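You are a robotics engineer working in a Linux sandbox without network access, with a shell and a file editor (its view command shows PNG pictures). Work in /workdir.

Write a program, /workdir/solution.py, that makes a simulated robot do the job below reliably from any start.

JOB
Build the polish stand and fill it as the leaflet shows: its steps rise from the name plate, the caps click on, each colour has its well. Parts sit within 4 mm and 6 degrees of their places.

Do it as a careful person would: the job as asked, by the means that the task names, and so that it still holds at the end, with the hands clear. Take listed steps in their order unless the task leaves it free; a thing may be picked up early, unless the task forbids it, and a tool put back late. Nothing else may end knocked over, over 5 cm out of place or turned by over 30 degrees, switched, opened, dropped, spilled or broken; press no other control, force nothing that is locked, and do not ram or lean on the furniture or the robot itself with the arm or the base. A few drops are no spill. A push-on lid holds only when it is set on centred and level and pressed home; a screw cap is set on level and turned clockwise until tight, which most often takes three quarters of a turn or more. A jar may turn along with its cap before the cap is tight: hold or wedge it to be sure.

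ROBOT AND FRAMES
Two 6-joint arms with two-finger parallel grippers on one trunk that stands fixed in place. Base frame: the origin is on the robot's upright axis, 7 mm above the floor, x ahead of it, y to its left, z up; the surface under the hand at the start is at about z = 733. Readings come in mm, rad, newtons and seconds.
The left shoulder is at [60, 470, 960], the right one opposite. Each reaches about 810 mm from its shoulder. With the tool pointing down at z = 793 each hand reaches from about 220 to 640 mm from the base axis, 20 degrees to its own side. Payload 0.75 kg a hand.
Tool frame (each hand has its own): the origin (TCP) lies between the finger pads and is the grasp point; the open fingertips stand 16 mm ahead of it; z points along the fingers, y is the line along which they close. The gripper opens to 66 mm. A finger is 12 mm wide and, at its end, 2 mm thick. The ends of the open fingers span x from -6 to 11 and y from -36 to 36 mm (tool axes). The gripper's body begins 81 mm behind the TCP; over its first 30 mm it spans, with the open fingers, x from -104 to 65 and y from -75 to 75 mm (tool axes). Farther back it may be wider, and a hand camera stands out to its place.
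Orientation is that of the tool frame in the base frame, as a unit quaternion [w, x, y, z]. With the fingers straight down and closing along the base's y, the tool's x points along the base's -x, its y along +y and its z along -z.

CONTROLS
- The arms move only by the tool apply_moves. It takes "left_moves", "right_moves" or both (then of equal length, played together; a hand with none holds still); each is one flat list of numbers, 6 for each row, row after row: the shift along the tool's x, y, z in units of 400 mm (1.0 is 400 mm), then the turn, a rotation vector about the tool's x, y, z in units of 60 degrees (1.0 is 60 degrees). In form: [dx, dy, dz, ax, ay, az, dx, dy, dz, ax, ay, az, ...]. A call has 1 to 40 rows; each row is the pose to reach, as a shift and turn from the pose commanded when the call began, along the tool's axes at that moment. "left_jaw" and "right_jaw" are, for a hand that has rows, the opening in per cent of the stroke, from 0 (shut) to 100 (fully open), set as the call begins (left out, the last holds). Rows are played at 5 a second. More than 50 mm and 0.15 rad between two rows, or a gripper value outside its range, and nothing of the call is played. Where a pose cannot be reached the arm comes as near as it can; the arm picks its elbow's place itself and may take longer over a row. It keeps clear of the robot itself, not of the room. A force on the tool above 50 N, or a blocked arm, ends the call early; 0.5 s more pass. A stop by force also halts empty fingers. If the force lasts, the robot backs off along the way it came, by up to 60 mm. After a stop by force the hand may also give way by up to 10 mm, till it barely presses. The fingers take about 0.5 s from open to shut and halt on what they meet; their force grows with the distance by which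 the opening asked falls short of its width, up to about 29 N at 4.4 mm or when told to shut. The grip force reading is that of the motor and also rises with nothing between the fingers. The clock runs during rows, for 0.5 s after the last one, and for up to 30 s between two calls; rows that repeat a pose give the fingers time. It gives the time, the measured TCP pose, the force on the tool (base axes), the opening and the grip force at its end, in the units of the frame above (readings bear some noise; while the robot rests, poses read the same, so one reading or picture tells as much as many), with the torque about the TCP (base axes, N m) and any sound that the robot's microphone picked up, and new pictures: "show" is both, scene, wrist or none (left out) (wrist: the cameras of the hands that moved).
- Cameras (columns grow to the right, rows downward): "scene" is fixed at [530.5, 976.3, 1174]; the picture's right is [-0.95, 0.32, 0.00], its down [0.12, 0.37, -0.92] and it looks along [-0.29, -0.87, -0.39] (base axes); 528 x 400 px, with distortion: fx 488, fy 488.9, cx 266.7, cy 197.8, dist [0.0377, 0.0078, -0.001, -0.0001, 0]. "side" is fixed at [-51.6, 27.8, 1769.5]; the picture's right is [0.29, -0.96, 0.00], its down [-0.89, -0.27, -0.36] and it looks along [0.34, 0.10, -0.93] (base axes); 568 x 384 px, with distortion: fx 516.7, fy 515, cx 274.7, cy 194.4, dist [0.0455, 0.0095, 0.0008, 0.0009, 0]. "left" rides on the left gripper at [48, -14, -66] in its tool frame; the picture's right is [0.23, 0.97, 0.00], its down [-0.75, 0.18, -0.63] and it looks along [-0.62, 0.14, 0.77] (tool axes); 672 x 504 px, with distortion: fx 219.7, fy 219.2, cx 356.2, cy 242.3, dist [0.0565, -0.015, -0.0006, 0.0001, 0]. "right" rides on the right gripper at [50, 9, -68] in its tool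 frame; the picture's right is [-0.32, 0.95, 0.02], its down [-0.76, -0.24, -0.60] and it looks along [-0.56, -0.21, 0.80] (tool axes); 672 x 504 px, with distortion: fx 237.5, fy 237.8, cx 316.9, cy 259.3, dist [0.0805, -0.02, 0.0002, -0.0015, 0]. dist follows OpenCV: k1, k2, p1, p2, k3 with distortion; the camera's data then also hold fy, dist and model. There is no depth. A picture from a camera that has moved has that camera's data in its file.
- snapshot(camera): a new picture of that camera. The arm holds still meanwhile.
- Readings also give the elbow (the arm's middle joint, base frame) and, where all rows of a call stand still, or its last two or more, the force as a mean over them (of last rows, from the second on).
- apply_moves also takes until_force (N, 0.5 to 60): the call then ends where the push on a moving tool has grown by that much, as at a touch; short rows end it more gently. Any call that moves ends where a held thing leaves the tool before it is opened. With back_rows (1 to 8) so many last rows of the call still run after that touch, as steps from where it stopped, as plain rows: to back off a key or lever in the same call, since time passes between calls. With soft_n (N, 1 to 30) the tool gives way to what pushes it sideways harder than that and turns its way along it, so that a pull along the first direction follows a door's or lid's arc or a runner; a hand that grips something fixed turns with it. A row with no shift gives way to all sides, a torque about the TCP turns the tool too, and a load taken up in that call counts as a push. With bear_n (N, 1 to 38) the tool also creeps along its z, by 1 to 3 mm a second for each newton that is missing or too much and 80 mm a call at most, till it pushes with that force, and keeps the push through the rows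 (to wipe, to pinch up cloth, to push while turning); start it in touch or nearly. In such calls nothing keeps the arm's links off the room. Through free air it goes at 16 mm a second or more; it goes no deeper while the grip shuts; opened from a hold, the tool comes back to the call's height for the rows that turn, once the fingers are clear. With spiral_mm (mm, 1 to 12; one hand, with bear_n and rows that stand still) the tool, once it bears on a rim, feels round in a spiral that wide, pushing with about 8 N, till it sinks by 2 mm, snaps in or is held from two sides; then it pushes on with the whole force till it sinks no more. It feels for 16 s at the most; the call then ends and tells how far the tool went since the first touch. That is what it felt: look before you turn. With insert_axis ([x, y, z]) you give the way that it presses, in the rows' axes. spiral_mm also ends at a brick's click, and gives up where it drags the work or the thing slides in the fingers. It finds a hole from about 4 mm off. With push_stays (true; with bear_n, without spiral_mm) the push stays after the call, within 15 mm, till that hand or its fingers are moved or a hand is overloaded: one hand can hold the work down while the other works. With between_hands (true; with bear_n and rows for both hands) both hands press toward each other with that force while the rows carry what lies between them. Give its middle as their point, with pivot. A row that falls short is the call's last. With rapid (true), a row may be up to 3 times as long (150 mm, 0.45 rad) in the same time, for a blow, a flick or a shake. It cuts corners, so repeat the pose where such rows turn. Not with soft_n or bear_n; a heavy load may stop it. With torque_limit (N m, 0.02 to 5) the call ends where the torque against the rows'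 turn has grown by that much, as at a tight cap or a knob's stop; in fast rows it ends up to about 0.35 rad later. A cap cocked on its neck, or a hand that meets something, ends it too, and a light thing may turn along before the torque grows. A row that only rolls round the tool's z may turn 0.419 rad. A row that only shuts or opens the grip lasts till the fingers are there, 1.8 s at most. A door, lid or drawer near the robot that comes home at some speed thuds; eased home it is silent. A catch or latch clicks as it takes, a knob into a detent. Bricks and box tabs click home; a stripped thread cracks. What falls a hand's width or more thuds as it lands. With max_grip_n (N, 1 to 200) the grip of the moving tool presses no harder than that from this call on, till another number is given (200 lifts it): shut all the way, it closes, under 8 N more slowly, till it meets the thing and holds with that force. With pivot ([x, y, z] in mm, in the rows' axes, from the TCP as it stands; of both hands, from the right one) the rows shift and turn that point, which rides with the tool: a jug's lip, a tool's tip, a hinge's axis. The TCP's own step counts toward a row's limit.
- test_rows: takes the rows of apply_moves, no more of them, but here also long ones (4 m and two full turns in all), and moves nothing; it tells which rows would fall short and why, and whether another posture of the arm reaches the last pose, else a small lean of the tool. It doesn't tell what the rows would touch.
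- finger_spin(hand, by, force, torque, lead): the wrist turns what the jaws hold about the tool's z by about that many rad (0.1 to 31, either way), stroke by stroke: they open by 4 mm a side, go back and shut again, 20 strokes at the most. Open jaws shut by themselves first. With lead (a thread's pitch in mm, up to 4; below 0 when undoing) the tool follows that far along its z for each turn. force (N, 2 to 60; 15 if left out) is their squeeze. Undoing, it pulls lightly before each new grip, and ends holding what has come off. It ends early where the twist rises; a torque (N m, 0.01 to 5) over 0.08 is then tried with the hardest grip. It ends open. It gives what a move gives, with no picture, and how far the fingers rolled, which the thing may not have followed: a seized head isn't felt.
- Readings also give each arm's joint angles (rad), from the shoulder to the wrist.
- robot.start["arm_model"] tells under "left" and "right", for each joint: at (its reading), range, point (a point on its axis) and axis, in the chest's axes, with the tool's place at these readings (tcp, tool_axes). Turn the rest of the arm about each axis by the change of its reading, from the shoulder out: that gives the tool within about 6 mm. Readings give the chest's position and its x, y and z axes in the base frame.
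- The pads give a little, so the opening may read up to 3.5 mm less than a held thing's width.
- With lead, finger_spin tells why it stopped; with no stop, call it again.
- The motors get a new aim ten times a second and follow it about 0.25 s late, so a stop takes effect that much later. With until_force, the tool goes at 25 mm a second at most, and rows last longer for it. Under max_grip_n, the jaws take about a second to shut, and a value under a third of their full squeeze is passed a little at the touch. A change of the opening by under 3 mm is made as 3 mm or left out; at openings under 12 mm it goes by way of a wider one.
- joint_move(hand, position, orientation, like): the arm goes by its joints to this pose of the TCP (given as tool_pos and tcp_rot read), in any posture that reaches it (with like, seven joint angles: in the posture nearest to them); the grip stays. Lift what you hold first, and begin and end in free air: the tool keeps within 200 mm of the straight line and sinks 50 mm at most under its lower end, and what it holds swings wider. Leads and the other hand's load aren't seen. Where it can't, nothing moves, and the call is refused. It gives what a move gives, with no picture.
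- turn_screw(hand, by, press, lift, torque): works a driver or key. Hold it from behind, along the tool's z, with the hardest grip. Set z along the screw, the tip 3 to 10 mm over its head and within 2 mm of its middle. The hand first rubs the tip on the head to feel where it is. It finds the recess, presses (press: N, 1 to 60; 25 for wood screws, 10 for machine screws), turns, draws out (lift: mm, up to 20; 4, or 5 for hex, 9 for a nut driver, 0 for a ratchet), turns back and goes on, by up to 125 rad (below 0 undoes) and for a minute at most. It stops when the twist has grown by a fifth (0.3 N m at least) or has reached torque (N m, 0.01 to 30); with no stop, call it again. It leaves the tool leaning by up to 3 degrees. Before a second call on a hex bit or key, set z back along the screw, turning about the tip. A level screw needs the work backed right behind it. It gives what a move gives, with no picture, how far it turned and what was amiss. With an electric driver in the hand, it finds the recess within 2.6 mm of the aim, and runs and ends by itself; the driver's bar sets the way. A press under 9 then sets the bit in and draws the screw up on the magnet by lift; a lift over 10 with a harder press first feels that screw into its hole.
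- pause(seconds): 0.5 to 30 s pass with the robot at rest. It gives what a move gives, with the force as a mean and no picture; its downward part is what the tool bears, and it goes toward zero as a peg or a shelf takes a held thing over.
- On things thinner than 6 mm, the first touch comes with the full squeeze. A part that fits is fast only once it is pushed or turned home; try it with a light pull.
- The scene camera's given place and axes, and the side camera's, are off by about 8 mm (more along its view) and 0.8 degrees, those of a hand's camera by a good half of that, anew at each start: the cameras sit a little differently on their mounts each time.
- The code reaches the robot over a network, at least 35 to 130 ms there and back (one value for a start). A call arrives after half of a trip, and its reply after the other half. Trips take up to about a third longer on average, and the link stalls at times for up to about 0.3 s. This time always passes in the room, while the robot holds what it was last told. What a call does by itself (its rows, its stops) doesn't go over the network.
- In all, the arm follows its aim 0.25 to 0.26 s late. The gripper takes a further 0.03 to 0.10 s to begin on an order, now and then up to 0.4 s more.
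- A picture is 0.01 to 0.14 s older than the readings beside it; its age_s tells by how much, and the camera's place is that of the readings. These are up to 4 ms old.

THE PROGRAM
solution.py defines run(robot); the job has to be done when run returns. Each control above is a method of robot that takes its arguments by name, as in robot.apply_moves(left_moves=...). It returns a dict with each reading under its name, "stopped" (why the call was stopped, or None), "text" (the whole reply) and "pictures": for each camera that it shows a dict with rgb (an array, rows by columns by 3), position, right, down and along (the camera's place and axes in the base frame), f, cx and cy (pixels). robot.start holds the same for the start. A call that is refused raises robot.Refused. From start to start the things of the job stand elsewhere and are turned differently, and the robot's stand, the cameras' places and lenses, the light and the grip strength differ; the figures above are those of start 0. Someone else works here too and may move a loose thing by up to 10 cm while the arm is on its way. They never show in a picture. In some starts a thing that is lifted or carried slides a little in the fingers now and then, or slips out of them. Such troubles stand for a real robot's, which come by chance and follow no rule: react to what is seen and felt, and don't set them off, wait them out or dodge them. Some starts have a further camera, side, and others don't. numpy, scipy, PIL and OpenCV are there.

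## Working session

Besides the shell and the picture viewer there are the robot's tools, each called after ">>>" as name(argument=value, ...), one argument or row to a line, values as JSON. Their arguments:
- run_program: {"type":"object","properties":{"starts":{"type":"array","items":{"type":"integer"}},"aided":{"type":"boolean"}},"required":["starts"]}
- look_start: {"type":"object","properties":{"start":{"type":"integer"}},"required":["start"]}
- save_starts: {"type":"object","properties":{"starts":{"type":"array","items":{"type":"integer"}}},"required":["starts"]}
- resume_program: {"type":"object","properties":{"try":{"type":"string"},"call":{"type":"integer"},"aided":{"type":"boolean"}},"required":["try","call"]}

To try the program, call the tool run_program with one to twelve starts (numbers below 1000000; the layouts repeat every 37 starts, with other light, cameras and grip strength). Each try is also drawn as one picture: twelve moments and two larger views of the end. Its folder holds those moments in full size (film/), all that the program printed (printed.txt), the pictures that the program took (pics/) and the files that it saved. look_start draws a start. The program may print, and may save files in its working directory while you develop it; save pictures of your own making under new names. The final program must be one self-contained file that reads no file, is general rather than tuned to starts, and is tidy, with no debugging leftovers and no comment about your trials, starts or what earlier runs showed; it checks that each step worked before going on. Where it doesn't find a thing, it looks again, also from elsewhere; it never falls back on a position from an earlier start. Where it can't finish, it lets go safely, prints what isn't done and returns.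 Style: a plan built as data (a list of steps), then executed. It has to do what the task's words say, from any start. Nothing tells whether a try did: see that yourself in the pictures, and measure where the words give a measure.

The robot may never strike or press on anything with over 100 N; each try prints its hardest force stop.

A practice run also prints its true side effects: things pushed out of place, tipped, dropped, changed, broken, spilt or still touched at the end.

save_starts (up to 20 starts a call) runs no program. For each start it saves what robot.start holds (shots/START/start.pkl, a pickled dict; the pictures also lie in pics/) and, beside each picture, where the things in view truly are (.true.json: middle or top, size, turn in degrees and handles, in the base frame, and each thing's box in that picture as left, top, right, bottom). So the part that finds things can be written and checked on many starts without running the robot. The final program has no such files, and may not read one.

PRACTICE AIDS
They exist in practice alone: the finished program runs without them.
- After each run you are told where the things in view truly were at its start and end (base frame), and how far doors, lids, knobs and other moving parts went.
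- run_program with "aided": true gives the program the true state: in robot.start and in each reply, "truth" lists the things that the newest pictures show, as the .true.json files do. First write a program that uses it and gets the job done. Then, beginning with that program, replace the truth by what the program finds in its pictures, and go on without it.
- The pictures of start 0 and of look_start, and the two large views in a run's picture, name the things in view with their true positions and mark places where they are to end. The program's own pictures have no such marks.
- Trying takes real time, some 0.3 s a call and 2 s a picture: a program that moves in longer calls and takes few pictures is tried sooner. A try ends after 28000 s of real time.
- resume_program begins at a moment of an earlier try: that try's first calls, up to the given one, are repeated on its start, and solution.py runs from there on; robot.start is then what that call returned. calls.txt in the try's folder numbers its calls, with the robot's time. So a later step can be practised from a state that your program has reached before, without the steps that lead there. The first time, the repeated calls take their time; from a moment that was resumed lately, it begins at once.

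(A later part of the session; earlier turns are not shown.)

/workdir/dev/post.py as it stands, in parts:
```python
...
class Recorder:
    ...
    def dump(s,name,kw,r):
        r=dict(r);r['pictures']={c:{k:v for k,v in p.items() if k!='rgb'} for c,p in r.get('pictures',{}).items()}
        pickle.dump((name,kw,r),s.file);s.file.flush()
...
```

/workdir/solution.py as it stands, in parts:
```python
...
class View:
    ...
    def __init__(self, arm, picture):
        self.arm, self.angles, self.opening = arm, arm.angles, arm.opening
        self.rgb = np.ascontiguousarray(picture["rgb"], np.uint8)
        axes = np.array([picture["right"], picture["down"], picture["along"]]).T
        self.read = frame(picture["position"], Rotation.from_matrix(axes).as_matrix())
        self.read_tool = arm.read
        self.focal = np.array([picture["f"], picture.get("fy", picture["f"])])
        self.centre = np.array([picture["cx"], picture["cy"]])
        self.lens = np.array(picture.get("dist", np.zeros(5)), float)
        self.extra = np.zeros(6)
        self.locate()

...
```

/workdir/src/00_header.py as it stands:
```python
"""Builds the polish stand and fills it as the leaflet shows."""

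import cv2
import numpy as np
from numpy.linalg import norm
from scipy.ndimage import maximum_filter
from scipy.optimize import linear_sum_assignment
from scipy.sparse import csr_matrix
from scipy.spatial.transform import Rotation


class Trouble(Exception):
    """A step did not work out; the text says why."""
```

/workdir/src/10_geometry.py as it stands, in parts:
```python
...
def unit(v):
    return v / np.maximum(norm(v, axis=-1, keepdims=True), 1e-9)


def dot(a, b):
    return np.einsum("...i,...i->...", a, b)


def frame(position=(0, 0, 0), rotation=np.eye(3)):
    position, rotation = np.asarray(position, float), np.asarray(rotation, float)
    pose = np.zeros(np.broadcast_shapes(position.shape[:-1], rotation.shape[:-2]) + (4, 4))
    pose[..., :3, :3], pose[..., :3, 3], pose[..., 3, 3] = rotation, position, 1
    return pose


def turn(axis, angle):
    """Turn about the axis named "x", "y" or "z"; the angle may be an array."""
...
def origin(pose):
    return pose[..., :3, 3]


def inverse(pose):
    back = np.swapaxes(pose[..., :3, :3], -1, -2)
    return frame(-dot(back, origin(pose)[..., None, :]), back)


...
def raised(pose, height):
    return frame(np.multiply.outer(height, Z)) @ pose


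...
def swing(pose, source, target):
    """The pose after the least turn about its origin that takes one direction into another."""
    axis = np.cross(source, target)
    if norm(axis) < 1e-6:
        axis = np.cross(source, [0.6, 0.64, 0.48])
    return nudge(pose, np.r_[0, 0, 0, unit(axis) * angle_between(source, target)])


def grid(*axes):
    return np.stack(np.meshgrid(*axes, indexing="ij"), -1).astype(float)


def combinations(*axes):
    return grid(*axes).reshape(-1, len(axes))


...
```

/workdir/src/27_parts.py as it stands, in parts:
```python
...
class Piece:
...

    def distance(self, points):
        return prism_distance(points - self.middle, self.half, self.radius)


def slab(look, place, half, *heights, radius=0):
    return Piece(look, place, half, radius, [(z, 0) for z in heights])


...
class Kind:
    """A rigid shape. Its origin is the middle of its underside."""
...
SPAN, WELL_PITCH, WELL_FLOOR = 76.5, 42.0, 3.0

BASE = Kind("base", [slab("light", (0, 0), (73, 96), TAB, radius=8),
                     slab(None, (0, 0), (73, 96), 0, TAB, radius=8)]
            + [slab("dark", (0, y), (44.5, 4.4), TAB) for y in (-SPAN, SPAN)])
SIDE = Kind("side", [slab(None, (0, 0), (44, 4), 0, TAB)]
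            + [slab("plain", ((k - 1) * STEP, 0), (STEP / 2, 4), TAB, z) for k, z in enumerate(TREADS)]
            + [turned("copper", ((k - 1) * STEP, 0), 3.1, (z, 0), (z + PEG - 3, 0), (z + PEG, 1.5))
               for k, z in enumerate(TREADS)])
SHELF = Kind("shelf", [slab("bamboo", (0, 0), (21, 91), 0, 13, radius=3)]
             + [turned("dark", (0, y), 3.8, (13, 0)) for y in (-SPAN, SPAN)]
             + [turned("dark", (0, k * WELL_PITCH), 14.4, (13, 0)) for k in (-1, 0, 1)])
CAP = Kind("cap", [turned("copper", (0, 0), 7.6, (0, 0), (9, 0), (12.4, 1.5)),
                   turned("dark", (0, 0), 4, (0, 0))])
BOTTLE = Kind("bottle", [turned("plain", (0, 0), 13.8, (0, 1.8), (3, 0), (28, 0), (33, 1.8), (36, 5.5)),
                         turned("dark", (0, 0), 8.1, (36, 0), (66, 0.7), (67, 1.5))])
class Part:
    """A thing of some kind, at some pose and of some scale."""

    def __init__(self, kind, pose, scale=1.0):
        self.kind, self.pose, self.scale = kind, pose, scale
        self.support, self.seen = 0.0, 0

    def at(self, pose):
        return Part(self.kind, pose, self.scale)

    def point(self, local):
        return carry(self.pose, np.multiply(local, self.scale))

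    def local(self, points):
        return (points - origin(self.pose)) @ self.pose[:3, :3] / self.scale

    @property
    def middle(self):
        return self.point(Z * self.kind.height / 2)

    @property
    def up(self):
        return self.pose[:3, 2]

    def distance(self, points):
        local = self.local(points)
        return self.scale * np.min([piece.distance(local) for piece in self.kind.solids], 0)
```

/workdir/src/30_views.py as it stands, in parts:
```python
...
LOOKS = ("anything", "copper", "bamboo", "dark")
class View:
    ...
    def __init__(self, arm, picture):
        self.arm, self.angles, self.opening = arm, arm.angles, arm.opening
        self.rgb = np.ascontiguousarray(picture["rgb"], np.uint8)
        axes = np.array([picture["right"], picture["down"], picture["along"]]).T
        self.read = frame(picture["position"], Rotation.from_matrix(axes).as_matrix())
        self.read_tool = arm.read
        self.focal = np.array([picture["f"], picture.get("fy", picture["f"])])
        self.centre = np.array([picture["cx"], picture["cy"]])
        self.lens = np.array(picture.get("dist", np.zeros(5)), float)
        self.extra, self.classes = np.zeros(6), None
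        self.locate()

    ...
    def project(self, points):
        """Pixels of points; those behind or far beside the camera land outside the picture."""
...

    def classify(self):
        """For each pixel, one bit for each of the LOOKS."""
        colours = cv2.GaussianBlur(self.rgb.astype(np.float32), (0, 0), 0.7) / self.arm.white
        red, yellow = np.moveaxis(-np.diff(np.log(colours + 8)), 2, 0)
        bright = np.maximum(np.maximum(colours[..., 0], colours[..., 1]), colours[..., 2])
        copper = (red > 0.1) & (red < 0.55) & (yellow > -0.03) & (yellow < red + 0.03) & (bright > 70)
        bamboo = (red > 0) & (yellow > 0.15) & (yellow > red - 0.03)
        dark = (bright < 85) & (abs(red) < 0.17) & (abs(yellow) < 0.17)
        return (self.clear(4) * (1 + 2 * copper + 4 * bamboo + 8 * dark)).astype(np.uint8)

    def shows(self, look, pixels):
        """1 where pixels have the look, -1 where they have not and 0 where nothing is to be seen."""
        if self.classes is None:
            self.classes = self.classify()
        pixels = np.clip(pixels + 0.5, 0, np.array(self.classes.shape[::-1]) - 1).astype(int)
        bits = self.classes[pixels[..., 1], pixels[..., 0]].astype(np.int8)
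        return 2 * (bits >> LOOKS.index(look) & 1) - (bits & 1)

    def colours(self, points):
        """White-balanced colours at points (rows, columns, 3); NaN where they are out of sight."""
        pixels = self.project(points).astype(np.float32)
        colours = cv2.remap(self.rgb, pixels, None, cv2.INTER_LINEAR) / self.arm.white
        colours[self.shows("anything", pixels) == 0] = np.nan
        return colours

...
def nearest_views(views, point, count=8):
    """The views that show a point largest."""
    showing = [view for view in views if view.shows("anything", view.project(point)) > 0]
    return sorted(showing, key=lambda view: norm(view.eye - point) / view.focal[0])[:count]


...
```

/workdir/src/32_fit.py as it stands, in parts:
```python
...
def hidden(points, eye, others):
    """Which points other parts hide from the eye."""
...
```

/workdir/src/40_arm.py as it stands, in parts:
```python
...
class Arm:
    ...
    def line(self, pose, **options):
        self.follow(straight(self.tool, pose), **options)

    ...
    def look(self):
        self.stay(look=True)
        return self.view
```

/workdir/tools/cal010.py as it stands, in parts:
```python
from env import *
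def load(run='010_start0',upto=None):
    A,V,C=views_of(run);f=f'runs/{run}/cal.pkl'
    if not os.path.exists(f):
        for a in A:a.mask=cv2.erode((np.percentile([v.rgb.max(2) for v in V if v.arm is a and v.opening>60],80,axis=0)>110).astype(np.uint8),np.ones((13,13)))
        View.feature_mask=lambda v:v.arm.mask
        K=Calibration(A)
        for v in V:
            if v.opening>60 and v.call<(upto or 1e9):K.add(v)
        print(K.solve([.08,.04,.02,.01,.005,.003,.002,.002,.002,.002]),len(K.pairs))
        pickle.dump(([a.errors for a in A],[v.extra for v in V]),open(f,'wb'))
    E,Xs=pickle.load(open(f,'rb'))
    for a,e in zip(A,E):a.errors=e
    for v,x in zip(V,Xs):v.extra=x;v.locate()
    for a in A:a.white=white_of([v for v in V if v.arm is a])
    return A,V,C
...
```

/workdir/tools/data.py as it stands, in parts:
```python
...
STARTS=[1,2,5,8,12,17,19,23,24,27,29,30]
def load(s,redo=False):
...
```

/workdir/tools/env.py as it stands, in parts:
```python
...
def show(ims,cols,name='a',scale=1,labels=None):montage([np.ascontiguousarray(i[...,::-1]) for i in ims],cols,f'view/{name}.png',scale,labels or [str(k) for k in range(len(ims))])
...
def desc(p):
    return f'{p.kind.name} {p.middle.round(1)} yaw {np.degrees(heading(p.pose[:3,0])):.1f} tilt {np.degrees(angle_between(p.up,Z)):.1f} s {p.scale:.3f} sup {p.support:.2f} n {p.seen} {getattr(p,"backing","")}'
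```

View /workdir/view/a.png

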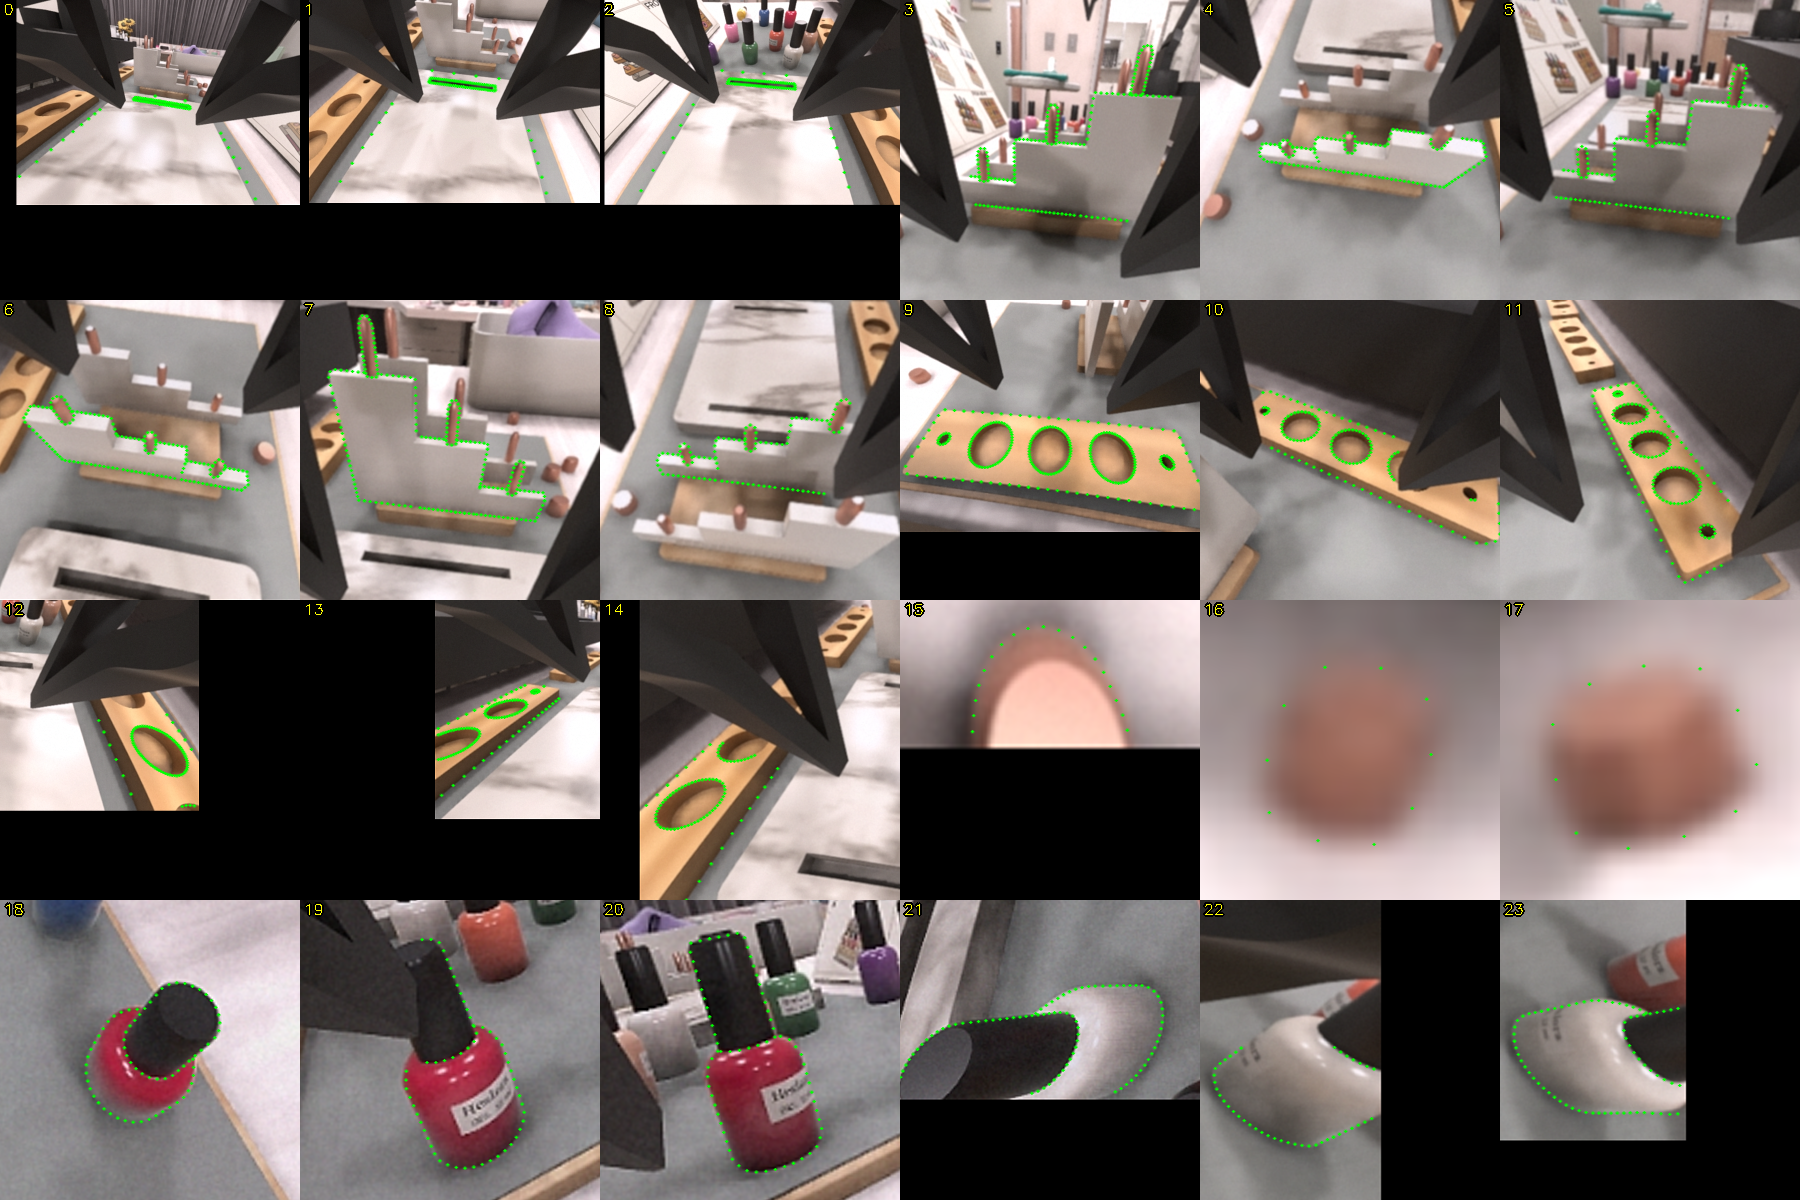

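```bash
cd /workdir && python - <<'E'
s=open('/workdir/src/27_parts.py').read()
a=s.index('BASE = Kind');b=s.index('SIDE = Kind')
s=s[:a]+'''BASE = Kind("base", [slab(None, (0, 0), (71.8, 94.4), 0, 15, radius=8),
                     slab("light", (0, 0), (71.8, 94.4), 15, radius=8)]
            + [slab("dark", (0, y), (43.5, 4.3), 15) for y in (-SPAN, SPAN)])
'''+s[b:]
s=s.replace("14.4, (13, 0)","14.5, (13, 0)")
s=s.replace('''    def distance(self, points):
        local = self.local(points)''','''    @property
    def lowest(self):
        return self.point(self.kind.corners)[:, 2].min()

    def distance(self, points):
        local = self.local(points)''')
open('/workdir/src/27_parts.py','w').write(s)
E
cat > src/34_find.py <<'E'
# ---------------------------------------------------------------- finding parts

FREE = (8, 8, 8, 0.2, 0.2, 0.2)
MAP_PITCH = 4
MAP = grid(np.arange(150, 800, MAP_PITCH), np.arange(-640, 800, MAP_PITCH), [0])[:, :, 0]


def vote(views, look, points):
    """From -1 to 1: how well the views agree that points have a look. Near views count more."""
    total, weight = 0, 0.1
    for view in views:
        shown = view.shows(look, view.project(points))
        shown = shown * np.minimum(300 / norm(points - view.eye, axis=-1), 1) ** 2
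        total, weight = total + shown, weight + abs(shown)
    return total / weight


def brightness(views, points):
    """Log brightness at a grid of points, each view taken against its own mean."""
    total, weight = 0, 0.1
    for view in views:
        level = np.log(view.colours(points).sum(2) + 30)
        level -= np.log(view.rgb[::8, ::8].sum(2) + 30).mean()
        steep = np.isfinite(level) * unit(view.eye - points)[..., 2] ** 4
        total, weight = total + np.nan_to_num(level) * steep, weight + steep
    return total / weight


def pattern_places(picture, pieces, count):
    """The level poses on the MAP at which pieces stand out best from their surroundings."""
    patch = grid(*[np.arange(-34, 35) * MAP_PITCH] * 2, [0])[:, :, 0]
    yaws = np.radians(np.arange(-90, 90, 5))
    scores = []
    for yaw in yaws:
        kernel = 0
        for piece in pieces:
            gap = piece.distance(patch @ turn("z", yaw)[:3, :3] + Z * piece.middle[2])
            inside, around = gap <= 0, (gap > 0) & (gap < 12)
            kernel += (inside / inside.sum() - around / around.sum()) * (-1 if piece.look == "dark" else 1)
        scores.append(cv2.filter2D(picture.astype(np.float32), -1, kernel))
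    best, which = np.max(scores, 0), np.argmax(scores, 0)
    peaks = sorted(zip(*np.nonzero(best == maximum_filter(best, 15))), key=lambda cell: -best[cell])
    return [(best[cell], frame(MAP[cell]) @ turn("z", yaws[which[cell]])) for cell in peaks[:count]]


def crossings(starts, ways, other_starts, other_ways):
    """Where pairs of rays come closest, how close, and the sine of the angle between them."""
    normal = np.cross(ways, other_ways)
    square = np.maximum(dot(normal, normal), 1e-9)
    span = other_starts - starts
    first = starts + ways * (dot(np.cross(span, other_ways), normal) / square)[..., None]
    second = other_starts + other_ways * (dot(np.cross(span, ways), normal) / square)[..., None]
    return (first + second) / 2, norm(first - second, axis=-1), np.sqrt(square)


def blob_rays(view, look):
    depth = cv2.distanceTransform(view.mask(look), cv2.DIST_L2, 3)
    core = (depth > 1.2) & (depth > 0.7 * cv2.dilate(depth, np.ones((13, 13))))
    _, _, sizes, centres = cv2.connectedComponentsWithStats(core.astype(np.uint8))
    rays = view.rays(centres[np.argsort(-sizes[:, cv2.CC_STAT_AREA])])[1:]
    return rays[rays[:, 2] < -0.15][:60]


def spots(views, look, low, high):
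    """Middles of small things of a look between two heights, the best attested first."""
    rays = [blob_rays(view, look) for view in views]
    points = [np.zeros((0, 3))]
    for k, view in enumerate(views):
        for other, other_rays in zip(views[:k], rays):
            point, miss, sine = crossings(view.eye, rays[k][:, None], other.eye, other_rays[None])
            inside = ((point > MAP[0, 0] + Z * low) & (point < MAP[-1, -1] + Z * high)).all(-1)
            points.append(point[inside & (miss < 3) & (sine > 0.15)])
    points = np.concatenate(points)
    points = points[vote(views, look, points) > 0]
    tree = cKDTree(points)
    left, found = np.ones(len(points), bool), []
    for k in np.argsort(-tree.query_ball_point(points, 3, return_length=True)):
        if left[k]:
            found.append(points[tree.query_ball_point(points[k], 4)].mean(0))
            left[tree.query_ball_point(found[-1], 11)] = False
    return found


def best_fit(guesses, views, others, play=FREE, reach=7):
    """Fit every guess roughly, and then the best of them closely."""
    near = nearest_views(views, guesses[0].middle, 10)
    best = max((fit(guess, near[:6], play, (reach,), others=others) for guess in guesses),
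               key=lambda part: part.support)
    return fit(best, near, play, (reach / 2, 2), others=others)


def apart(point, others, gap=3):
    return all(other.distance(point) > gap for other in others)


def find_base(views):
    places = []
    for height in range(740, 790, 10):
        picture = brightness(views, MAP + Z * height)
        places += [(score, raised(pose, height - BASE.height))
                   for score, pose in pattern_places(picture, BASE.pieces[1:], 2)]
    for _, pose in sorted(places, key=lambda place: -place[0]):
        base = fit(Part(BASE, pose), nearest_views(views, origin(pose), 16), FREE, (12, 6, 3, 2), growth=0.03)
        if base.backing[1:].min() > 0.4:
            return base
    return None


def find_shelves(views, mat, known):
    picture = np.maximum(vote(views, "bamboo", MAP + Z * (mat.middle[2] + 10)), -0.6)
    found = []
    for score, pose in pattern_places(picture, SHELF.pieces[:1], 8):
        guess = Part(SHELF, raised(pose, mat.middle[2] + 2), mat.scale)
        if score > 0.4 and apart(guess.middle, known + found):
            shelf = best_fit([guess], views, known, reach=12)
            if shelf.support > 0.5 and apart(shelf.middle, known + found):
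                found.append(shelf)
    return found


def find_sides(views, mat, known):
    floor = mat.lowest
    pegs = [peg for peg in spots(views, "copper", floor, floor + 135) if apart(peg, known)]
    low_peg, high_peg = (SIDE.pieces[k].middle * mat.scale for k in (-3, -1))
    own = frame((low_peg + high_peg) / 2, upright_axes(high_peg - low_peg))
    found = []
    for first in pegs:
        for second in pegs:
            middle = (first + second) / 2
            if (abs(norm(second - first) - norm(high_peg - low_peg)) > 7 or not apart(middle, found)
                    or vote(views, "copper", middle) < -0.5):
                continue
            poses = (frame(middle, upright_axes(second - first)) @ turn("x", np.arange(4) * np.pi / 2)
                     @ inverse(own))
            guesses = [Part(SIDE, pose, mat.scale) for pose in poses]
            guesses = [guess for guess in guesses if -8 < guess.lowest - floor < 32 and guess.up[2] > -0.3]
            if guesses:
                side = best_fit(guesses, views, known + found)
                if side.support > 0.35 and side.backing[-3:].min() > 0.3:
                    found.append(side)
    return found


def open_end(views, point, others):
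    """The way in which a cap at this point shows its hole; down if it shows none."""
    ways = np.r_[[Z], turn("z", np.arange(12) * np.pi / 6)[:, :3, 0]]
    total, weight = 0, 0.1
    for view in nearest_views(views, point, 12):
        if not hidden(point[None], view.eye, others)[0]:
            level = view.colours(point + ways[None] * CAP.height / 2)[0].sum(1)
            facing = np.isfinite(level) * np.maximum(ways @ unit(view.eye - point) - 0.4, 0)
            total, weight = total + facing * np.nan_to_num(level), weight + facing
    level = (total + 0.1 * 400) / weight
    print('   open end', point.round(), level.round())  #dev
    return ways[level.argmin()] if level.min() < 0.6 * np.median(level) else -Z


def find_caps(views, mat, known):
    floor = mat.lowest
    found = []
    for point in spots(views, "copper", floor, floor + 38):
        if apart(point, known + found):
            pose = swing(frame(point), -Z, open_end(views, point, known)) @ frame(-Z * CAP.height / 2)
            cap = best_fit([Part(CAP, pose, mat.scale)], views, known, (4, 4, 4, 0.02, 0.02, 0.3), 5)
            print('   ', desc(cap))  #dev
            if cap.support > 0.4 and vote(views, "copper", cap.point(CAP.corners * 0.7 + Z * 2)).mean() > 0:
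                found.append(cap)
    return found


def find_bottles(views, mat, known):
    floor = mat.lowest
    leans = np.radians(np.r_[[(0, 0)], combinations(np.arange(0, 360, 20), [55, 72, 90])])
    turns = turn("z", leans[:, 0]) @ turn("y", leans[:, 1]) @ frame(-BOTTLE.pieces[1].middle * mat.scale)
    found = []
    for point in spots(views, "dark", floor + 5, floor + 90):
        if not apart(point, known + found):
            continue
        guesses = [Part(BOTTLE, pose, mat.scale) for pose in frame(point) @ turns]
        guesses = [guess for guess in guesses if -9 < guess.lowest - floor < (32 if guess.up[2] > 0.9 else 22)]
        if not guesses:
            continue
        axis = np.outer([15, 25, 41, 47, 56, 62], Z)
        dark = vote(views, "dark", np.array([guess.point(axis) for guess in guesses])) @ [-1, -1, 1, 1, 1, 1] / 6
        guesses = [guesses[k] for k in np.argsort(-dark)[:8] if dark[k] > max(dark.max() - 0.3, 0.1)]
        if guesses:
            bottle = best_fit(guesses, views, known + found)
            print('   ', point.round(), dark.max().round(2), len(guesses), desc(bottle))  #dev
            if bottle.support > 0.45 and bottle.backing[1] > 0.5 and apart(bottle.middle, known + found):
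                found.append(bottle)
    return found
E
cat >> src/10_geometry.py <<'E'


def upright_axes(x):
    """Axes with this x, a level y and a z that points upward."""
    x, y = unit(x), unit(np.cross(Z, x))
    return np.array([x, y, np.cross(x, y)]).T
E
python - <<'E'
s=open('/workdir/src/30_views.py').read()
s=s.replace('''        self.extra, self.classes = np.zeros(6), None
''','''        self.extra = np.zeros(6)
''').replace('''    def classify(self):''','''    @cached_property
    def classes(self):''').replace('''        if self.classes is None:
            self.classes = self.classify()
''','').replace('''    def shows(self, look, pixels):''','''    def mask(self, look):
        return self.classes >> LOOKS.index(look) & 1

    def shows(self, look, pixels):''')
open('/workdir/src/30_views.py','w').write(s)
s=open('/workdir/src/00_header.py').read()
s=s.replace("import cv2\n","from functools import cached_property\n\nimport cv2\n").replace("from scipy.spatial.transform","from scipy.spatial import cKDTree\nfrom scipy.spatial.transform")
open('/workdir/src/00_header.py','w').write(s)
s=open('/workdir/src/27_parts.py').read()
s=s.replace("        self.support, self.seen = 0.0, 0\n","        self.support, self.seen, self.backing = 0.0, 0, np.zeros(len(kind.pieces))\n")
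open('/workdir/src/27_parts.py','w').write(s)
E
./py - <<'E'
from data import *
ims=[]
for s in STARTS+['010_start0']:
    A,V,C=load(s);t=time.time();b=find_base(V);print(s,desc(b),'%.1f'%(time.time()-t))
    pickle.dump(b.__dict__|{'kind':None},open(f'/tmp/base{s}.pkl','wb'))
    if s in(1,2,5,12,19,24):
        g=grid(np.arange(160,-200,-1.),np.arange(380,-380,-1.),[0])[:,:,0];P=b.point(g.reshape(-1,3)).reshape(g.shape)
        S=np.sort([np.where(unit(v.eye-P)[...,2:]>.6,v.colours(P),np.nan) for v in V],0);n=np.isfinite(S).sum(0,keepdims=True);im=np.nan_to_num(np.take_along_axis(S,n//2,0)[0]).clip(0,255).astype(np.uint8)
        for x in range(-350,380,50):cv2.line(im,(380-x,0),(380-x,10),(255,0,0));cv2.putText(im,str(x),(370-x,22),0,.35,(255,0,0))
        for x in range(-150,160,50):cv2.line(im,(0,160-x),(10,160-x),(255,0,0));cv2.putText(im,str(x),(12,163-x),0,.35,(255,0,0))
        ims.append(im)
show(ims,2)
E
```

```text
1 base [506.3 127.2 758. ] yaw 6.9 tilt 0.5 s 1.003 sup 0.86 n 1430 [0.   0.82 0.98 0.81] 2.6
2 base [486.9 -46.9 760.7] yaw -5.2 tilt 0.2 s 1.024 sup 0.89 n 1311 [0.   0.86 0.95 0.94] 2.6
5 base [420.5 237.9 760.4] yaw 2.8 tilt 0.2 s 0.971 sup 0.88 n 1363 [0.   0.82 0.94 0.96] 2.7
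8 base [523.9 -25.  751.1] yaw 6.4 tilt 0.2 s 1.020 sup 0.88 n 1651 [0.   0.86 0.97 0.85] 2.6
12 base [498.9  75.7 771.4] yaw -5.6 tilt 0.2 s 1.001 sup 0.85 n 1569 [0.   0.77 0.96 0.9 ] 2.6
17 base [462.4 122.7 753.9] yaw -4.6 tilt 0.4 s 0.998 sup 0.84 n 1585 [0.   0.79 0.97 0.84] 2.6
19 base [470.3 151.4 758.3] yaw 5.4 tilt 0.2 s 1.005 sup 0.85 n 1406 [0.   0.83 0.97 0.78] 2.5
23 base [453.  158.  758.7] yaw -2.8 tilt 0.1 s 1.032 sup 0.87 n 1320 [0.   0.83 0.96 0.89] 2.5
24 base [457.6 -45.9 766.4] yaw 0.5 tilt 0.3 s 1.040 sup 0.82 n 1244 [0.   0.77 0.86 0.91] 2.4
27 base [516.4 -20.3 760.2] yaw -5.3 tilt 0.3 s 1.003 sup 0.90 n 1646 [0.   0.85 0.97 0.95] 2.4
29 base [456.6  70.9 764.7] yaw -2.1 tilt 0.6 s 1.029 sup 0.85 n 998 [0.   0.83 0.95 0.85] 2.5
30 base [471.3 100.4 759.2] yaw -4.6 tilt 0.2 s 1.012 sup 0.84 n 1246 [0.   0.8  0.94 0.85] 2.4
010_start0 base [352.5 158.6 750.7] yaw 0.3 tilt 0.2 s 1.000 sup 0.84 n 1754 [0.   0.71 0.96 0.91] 2.5
```

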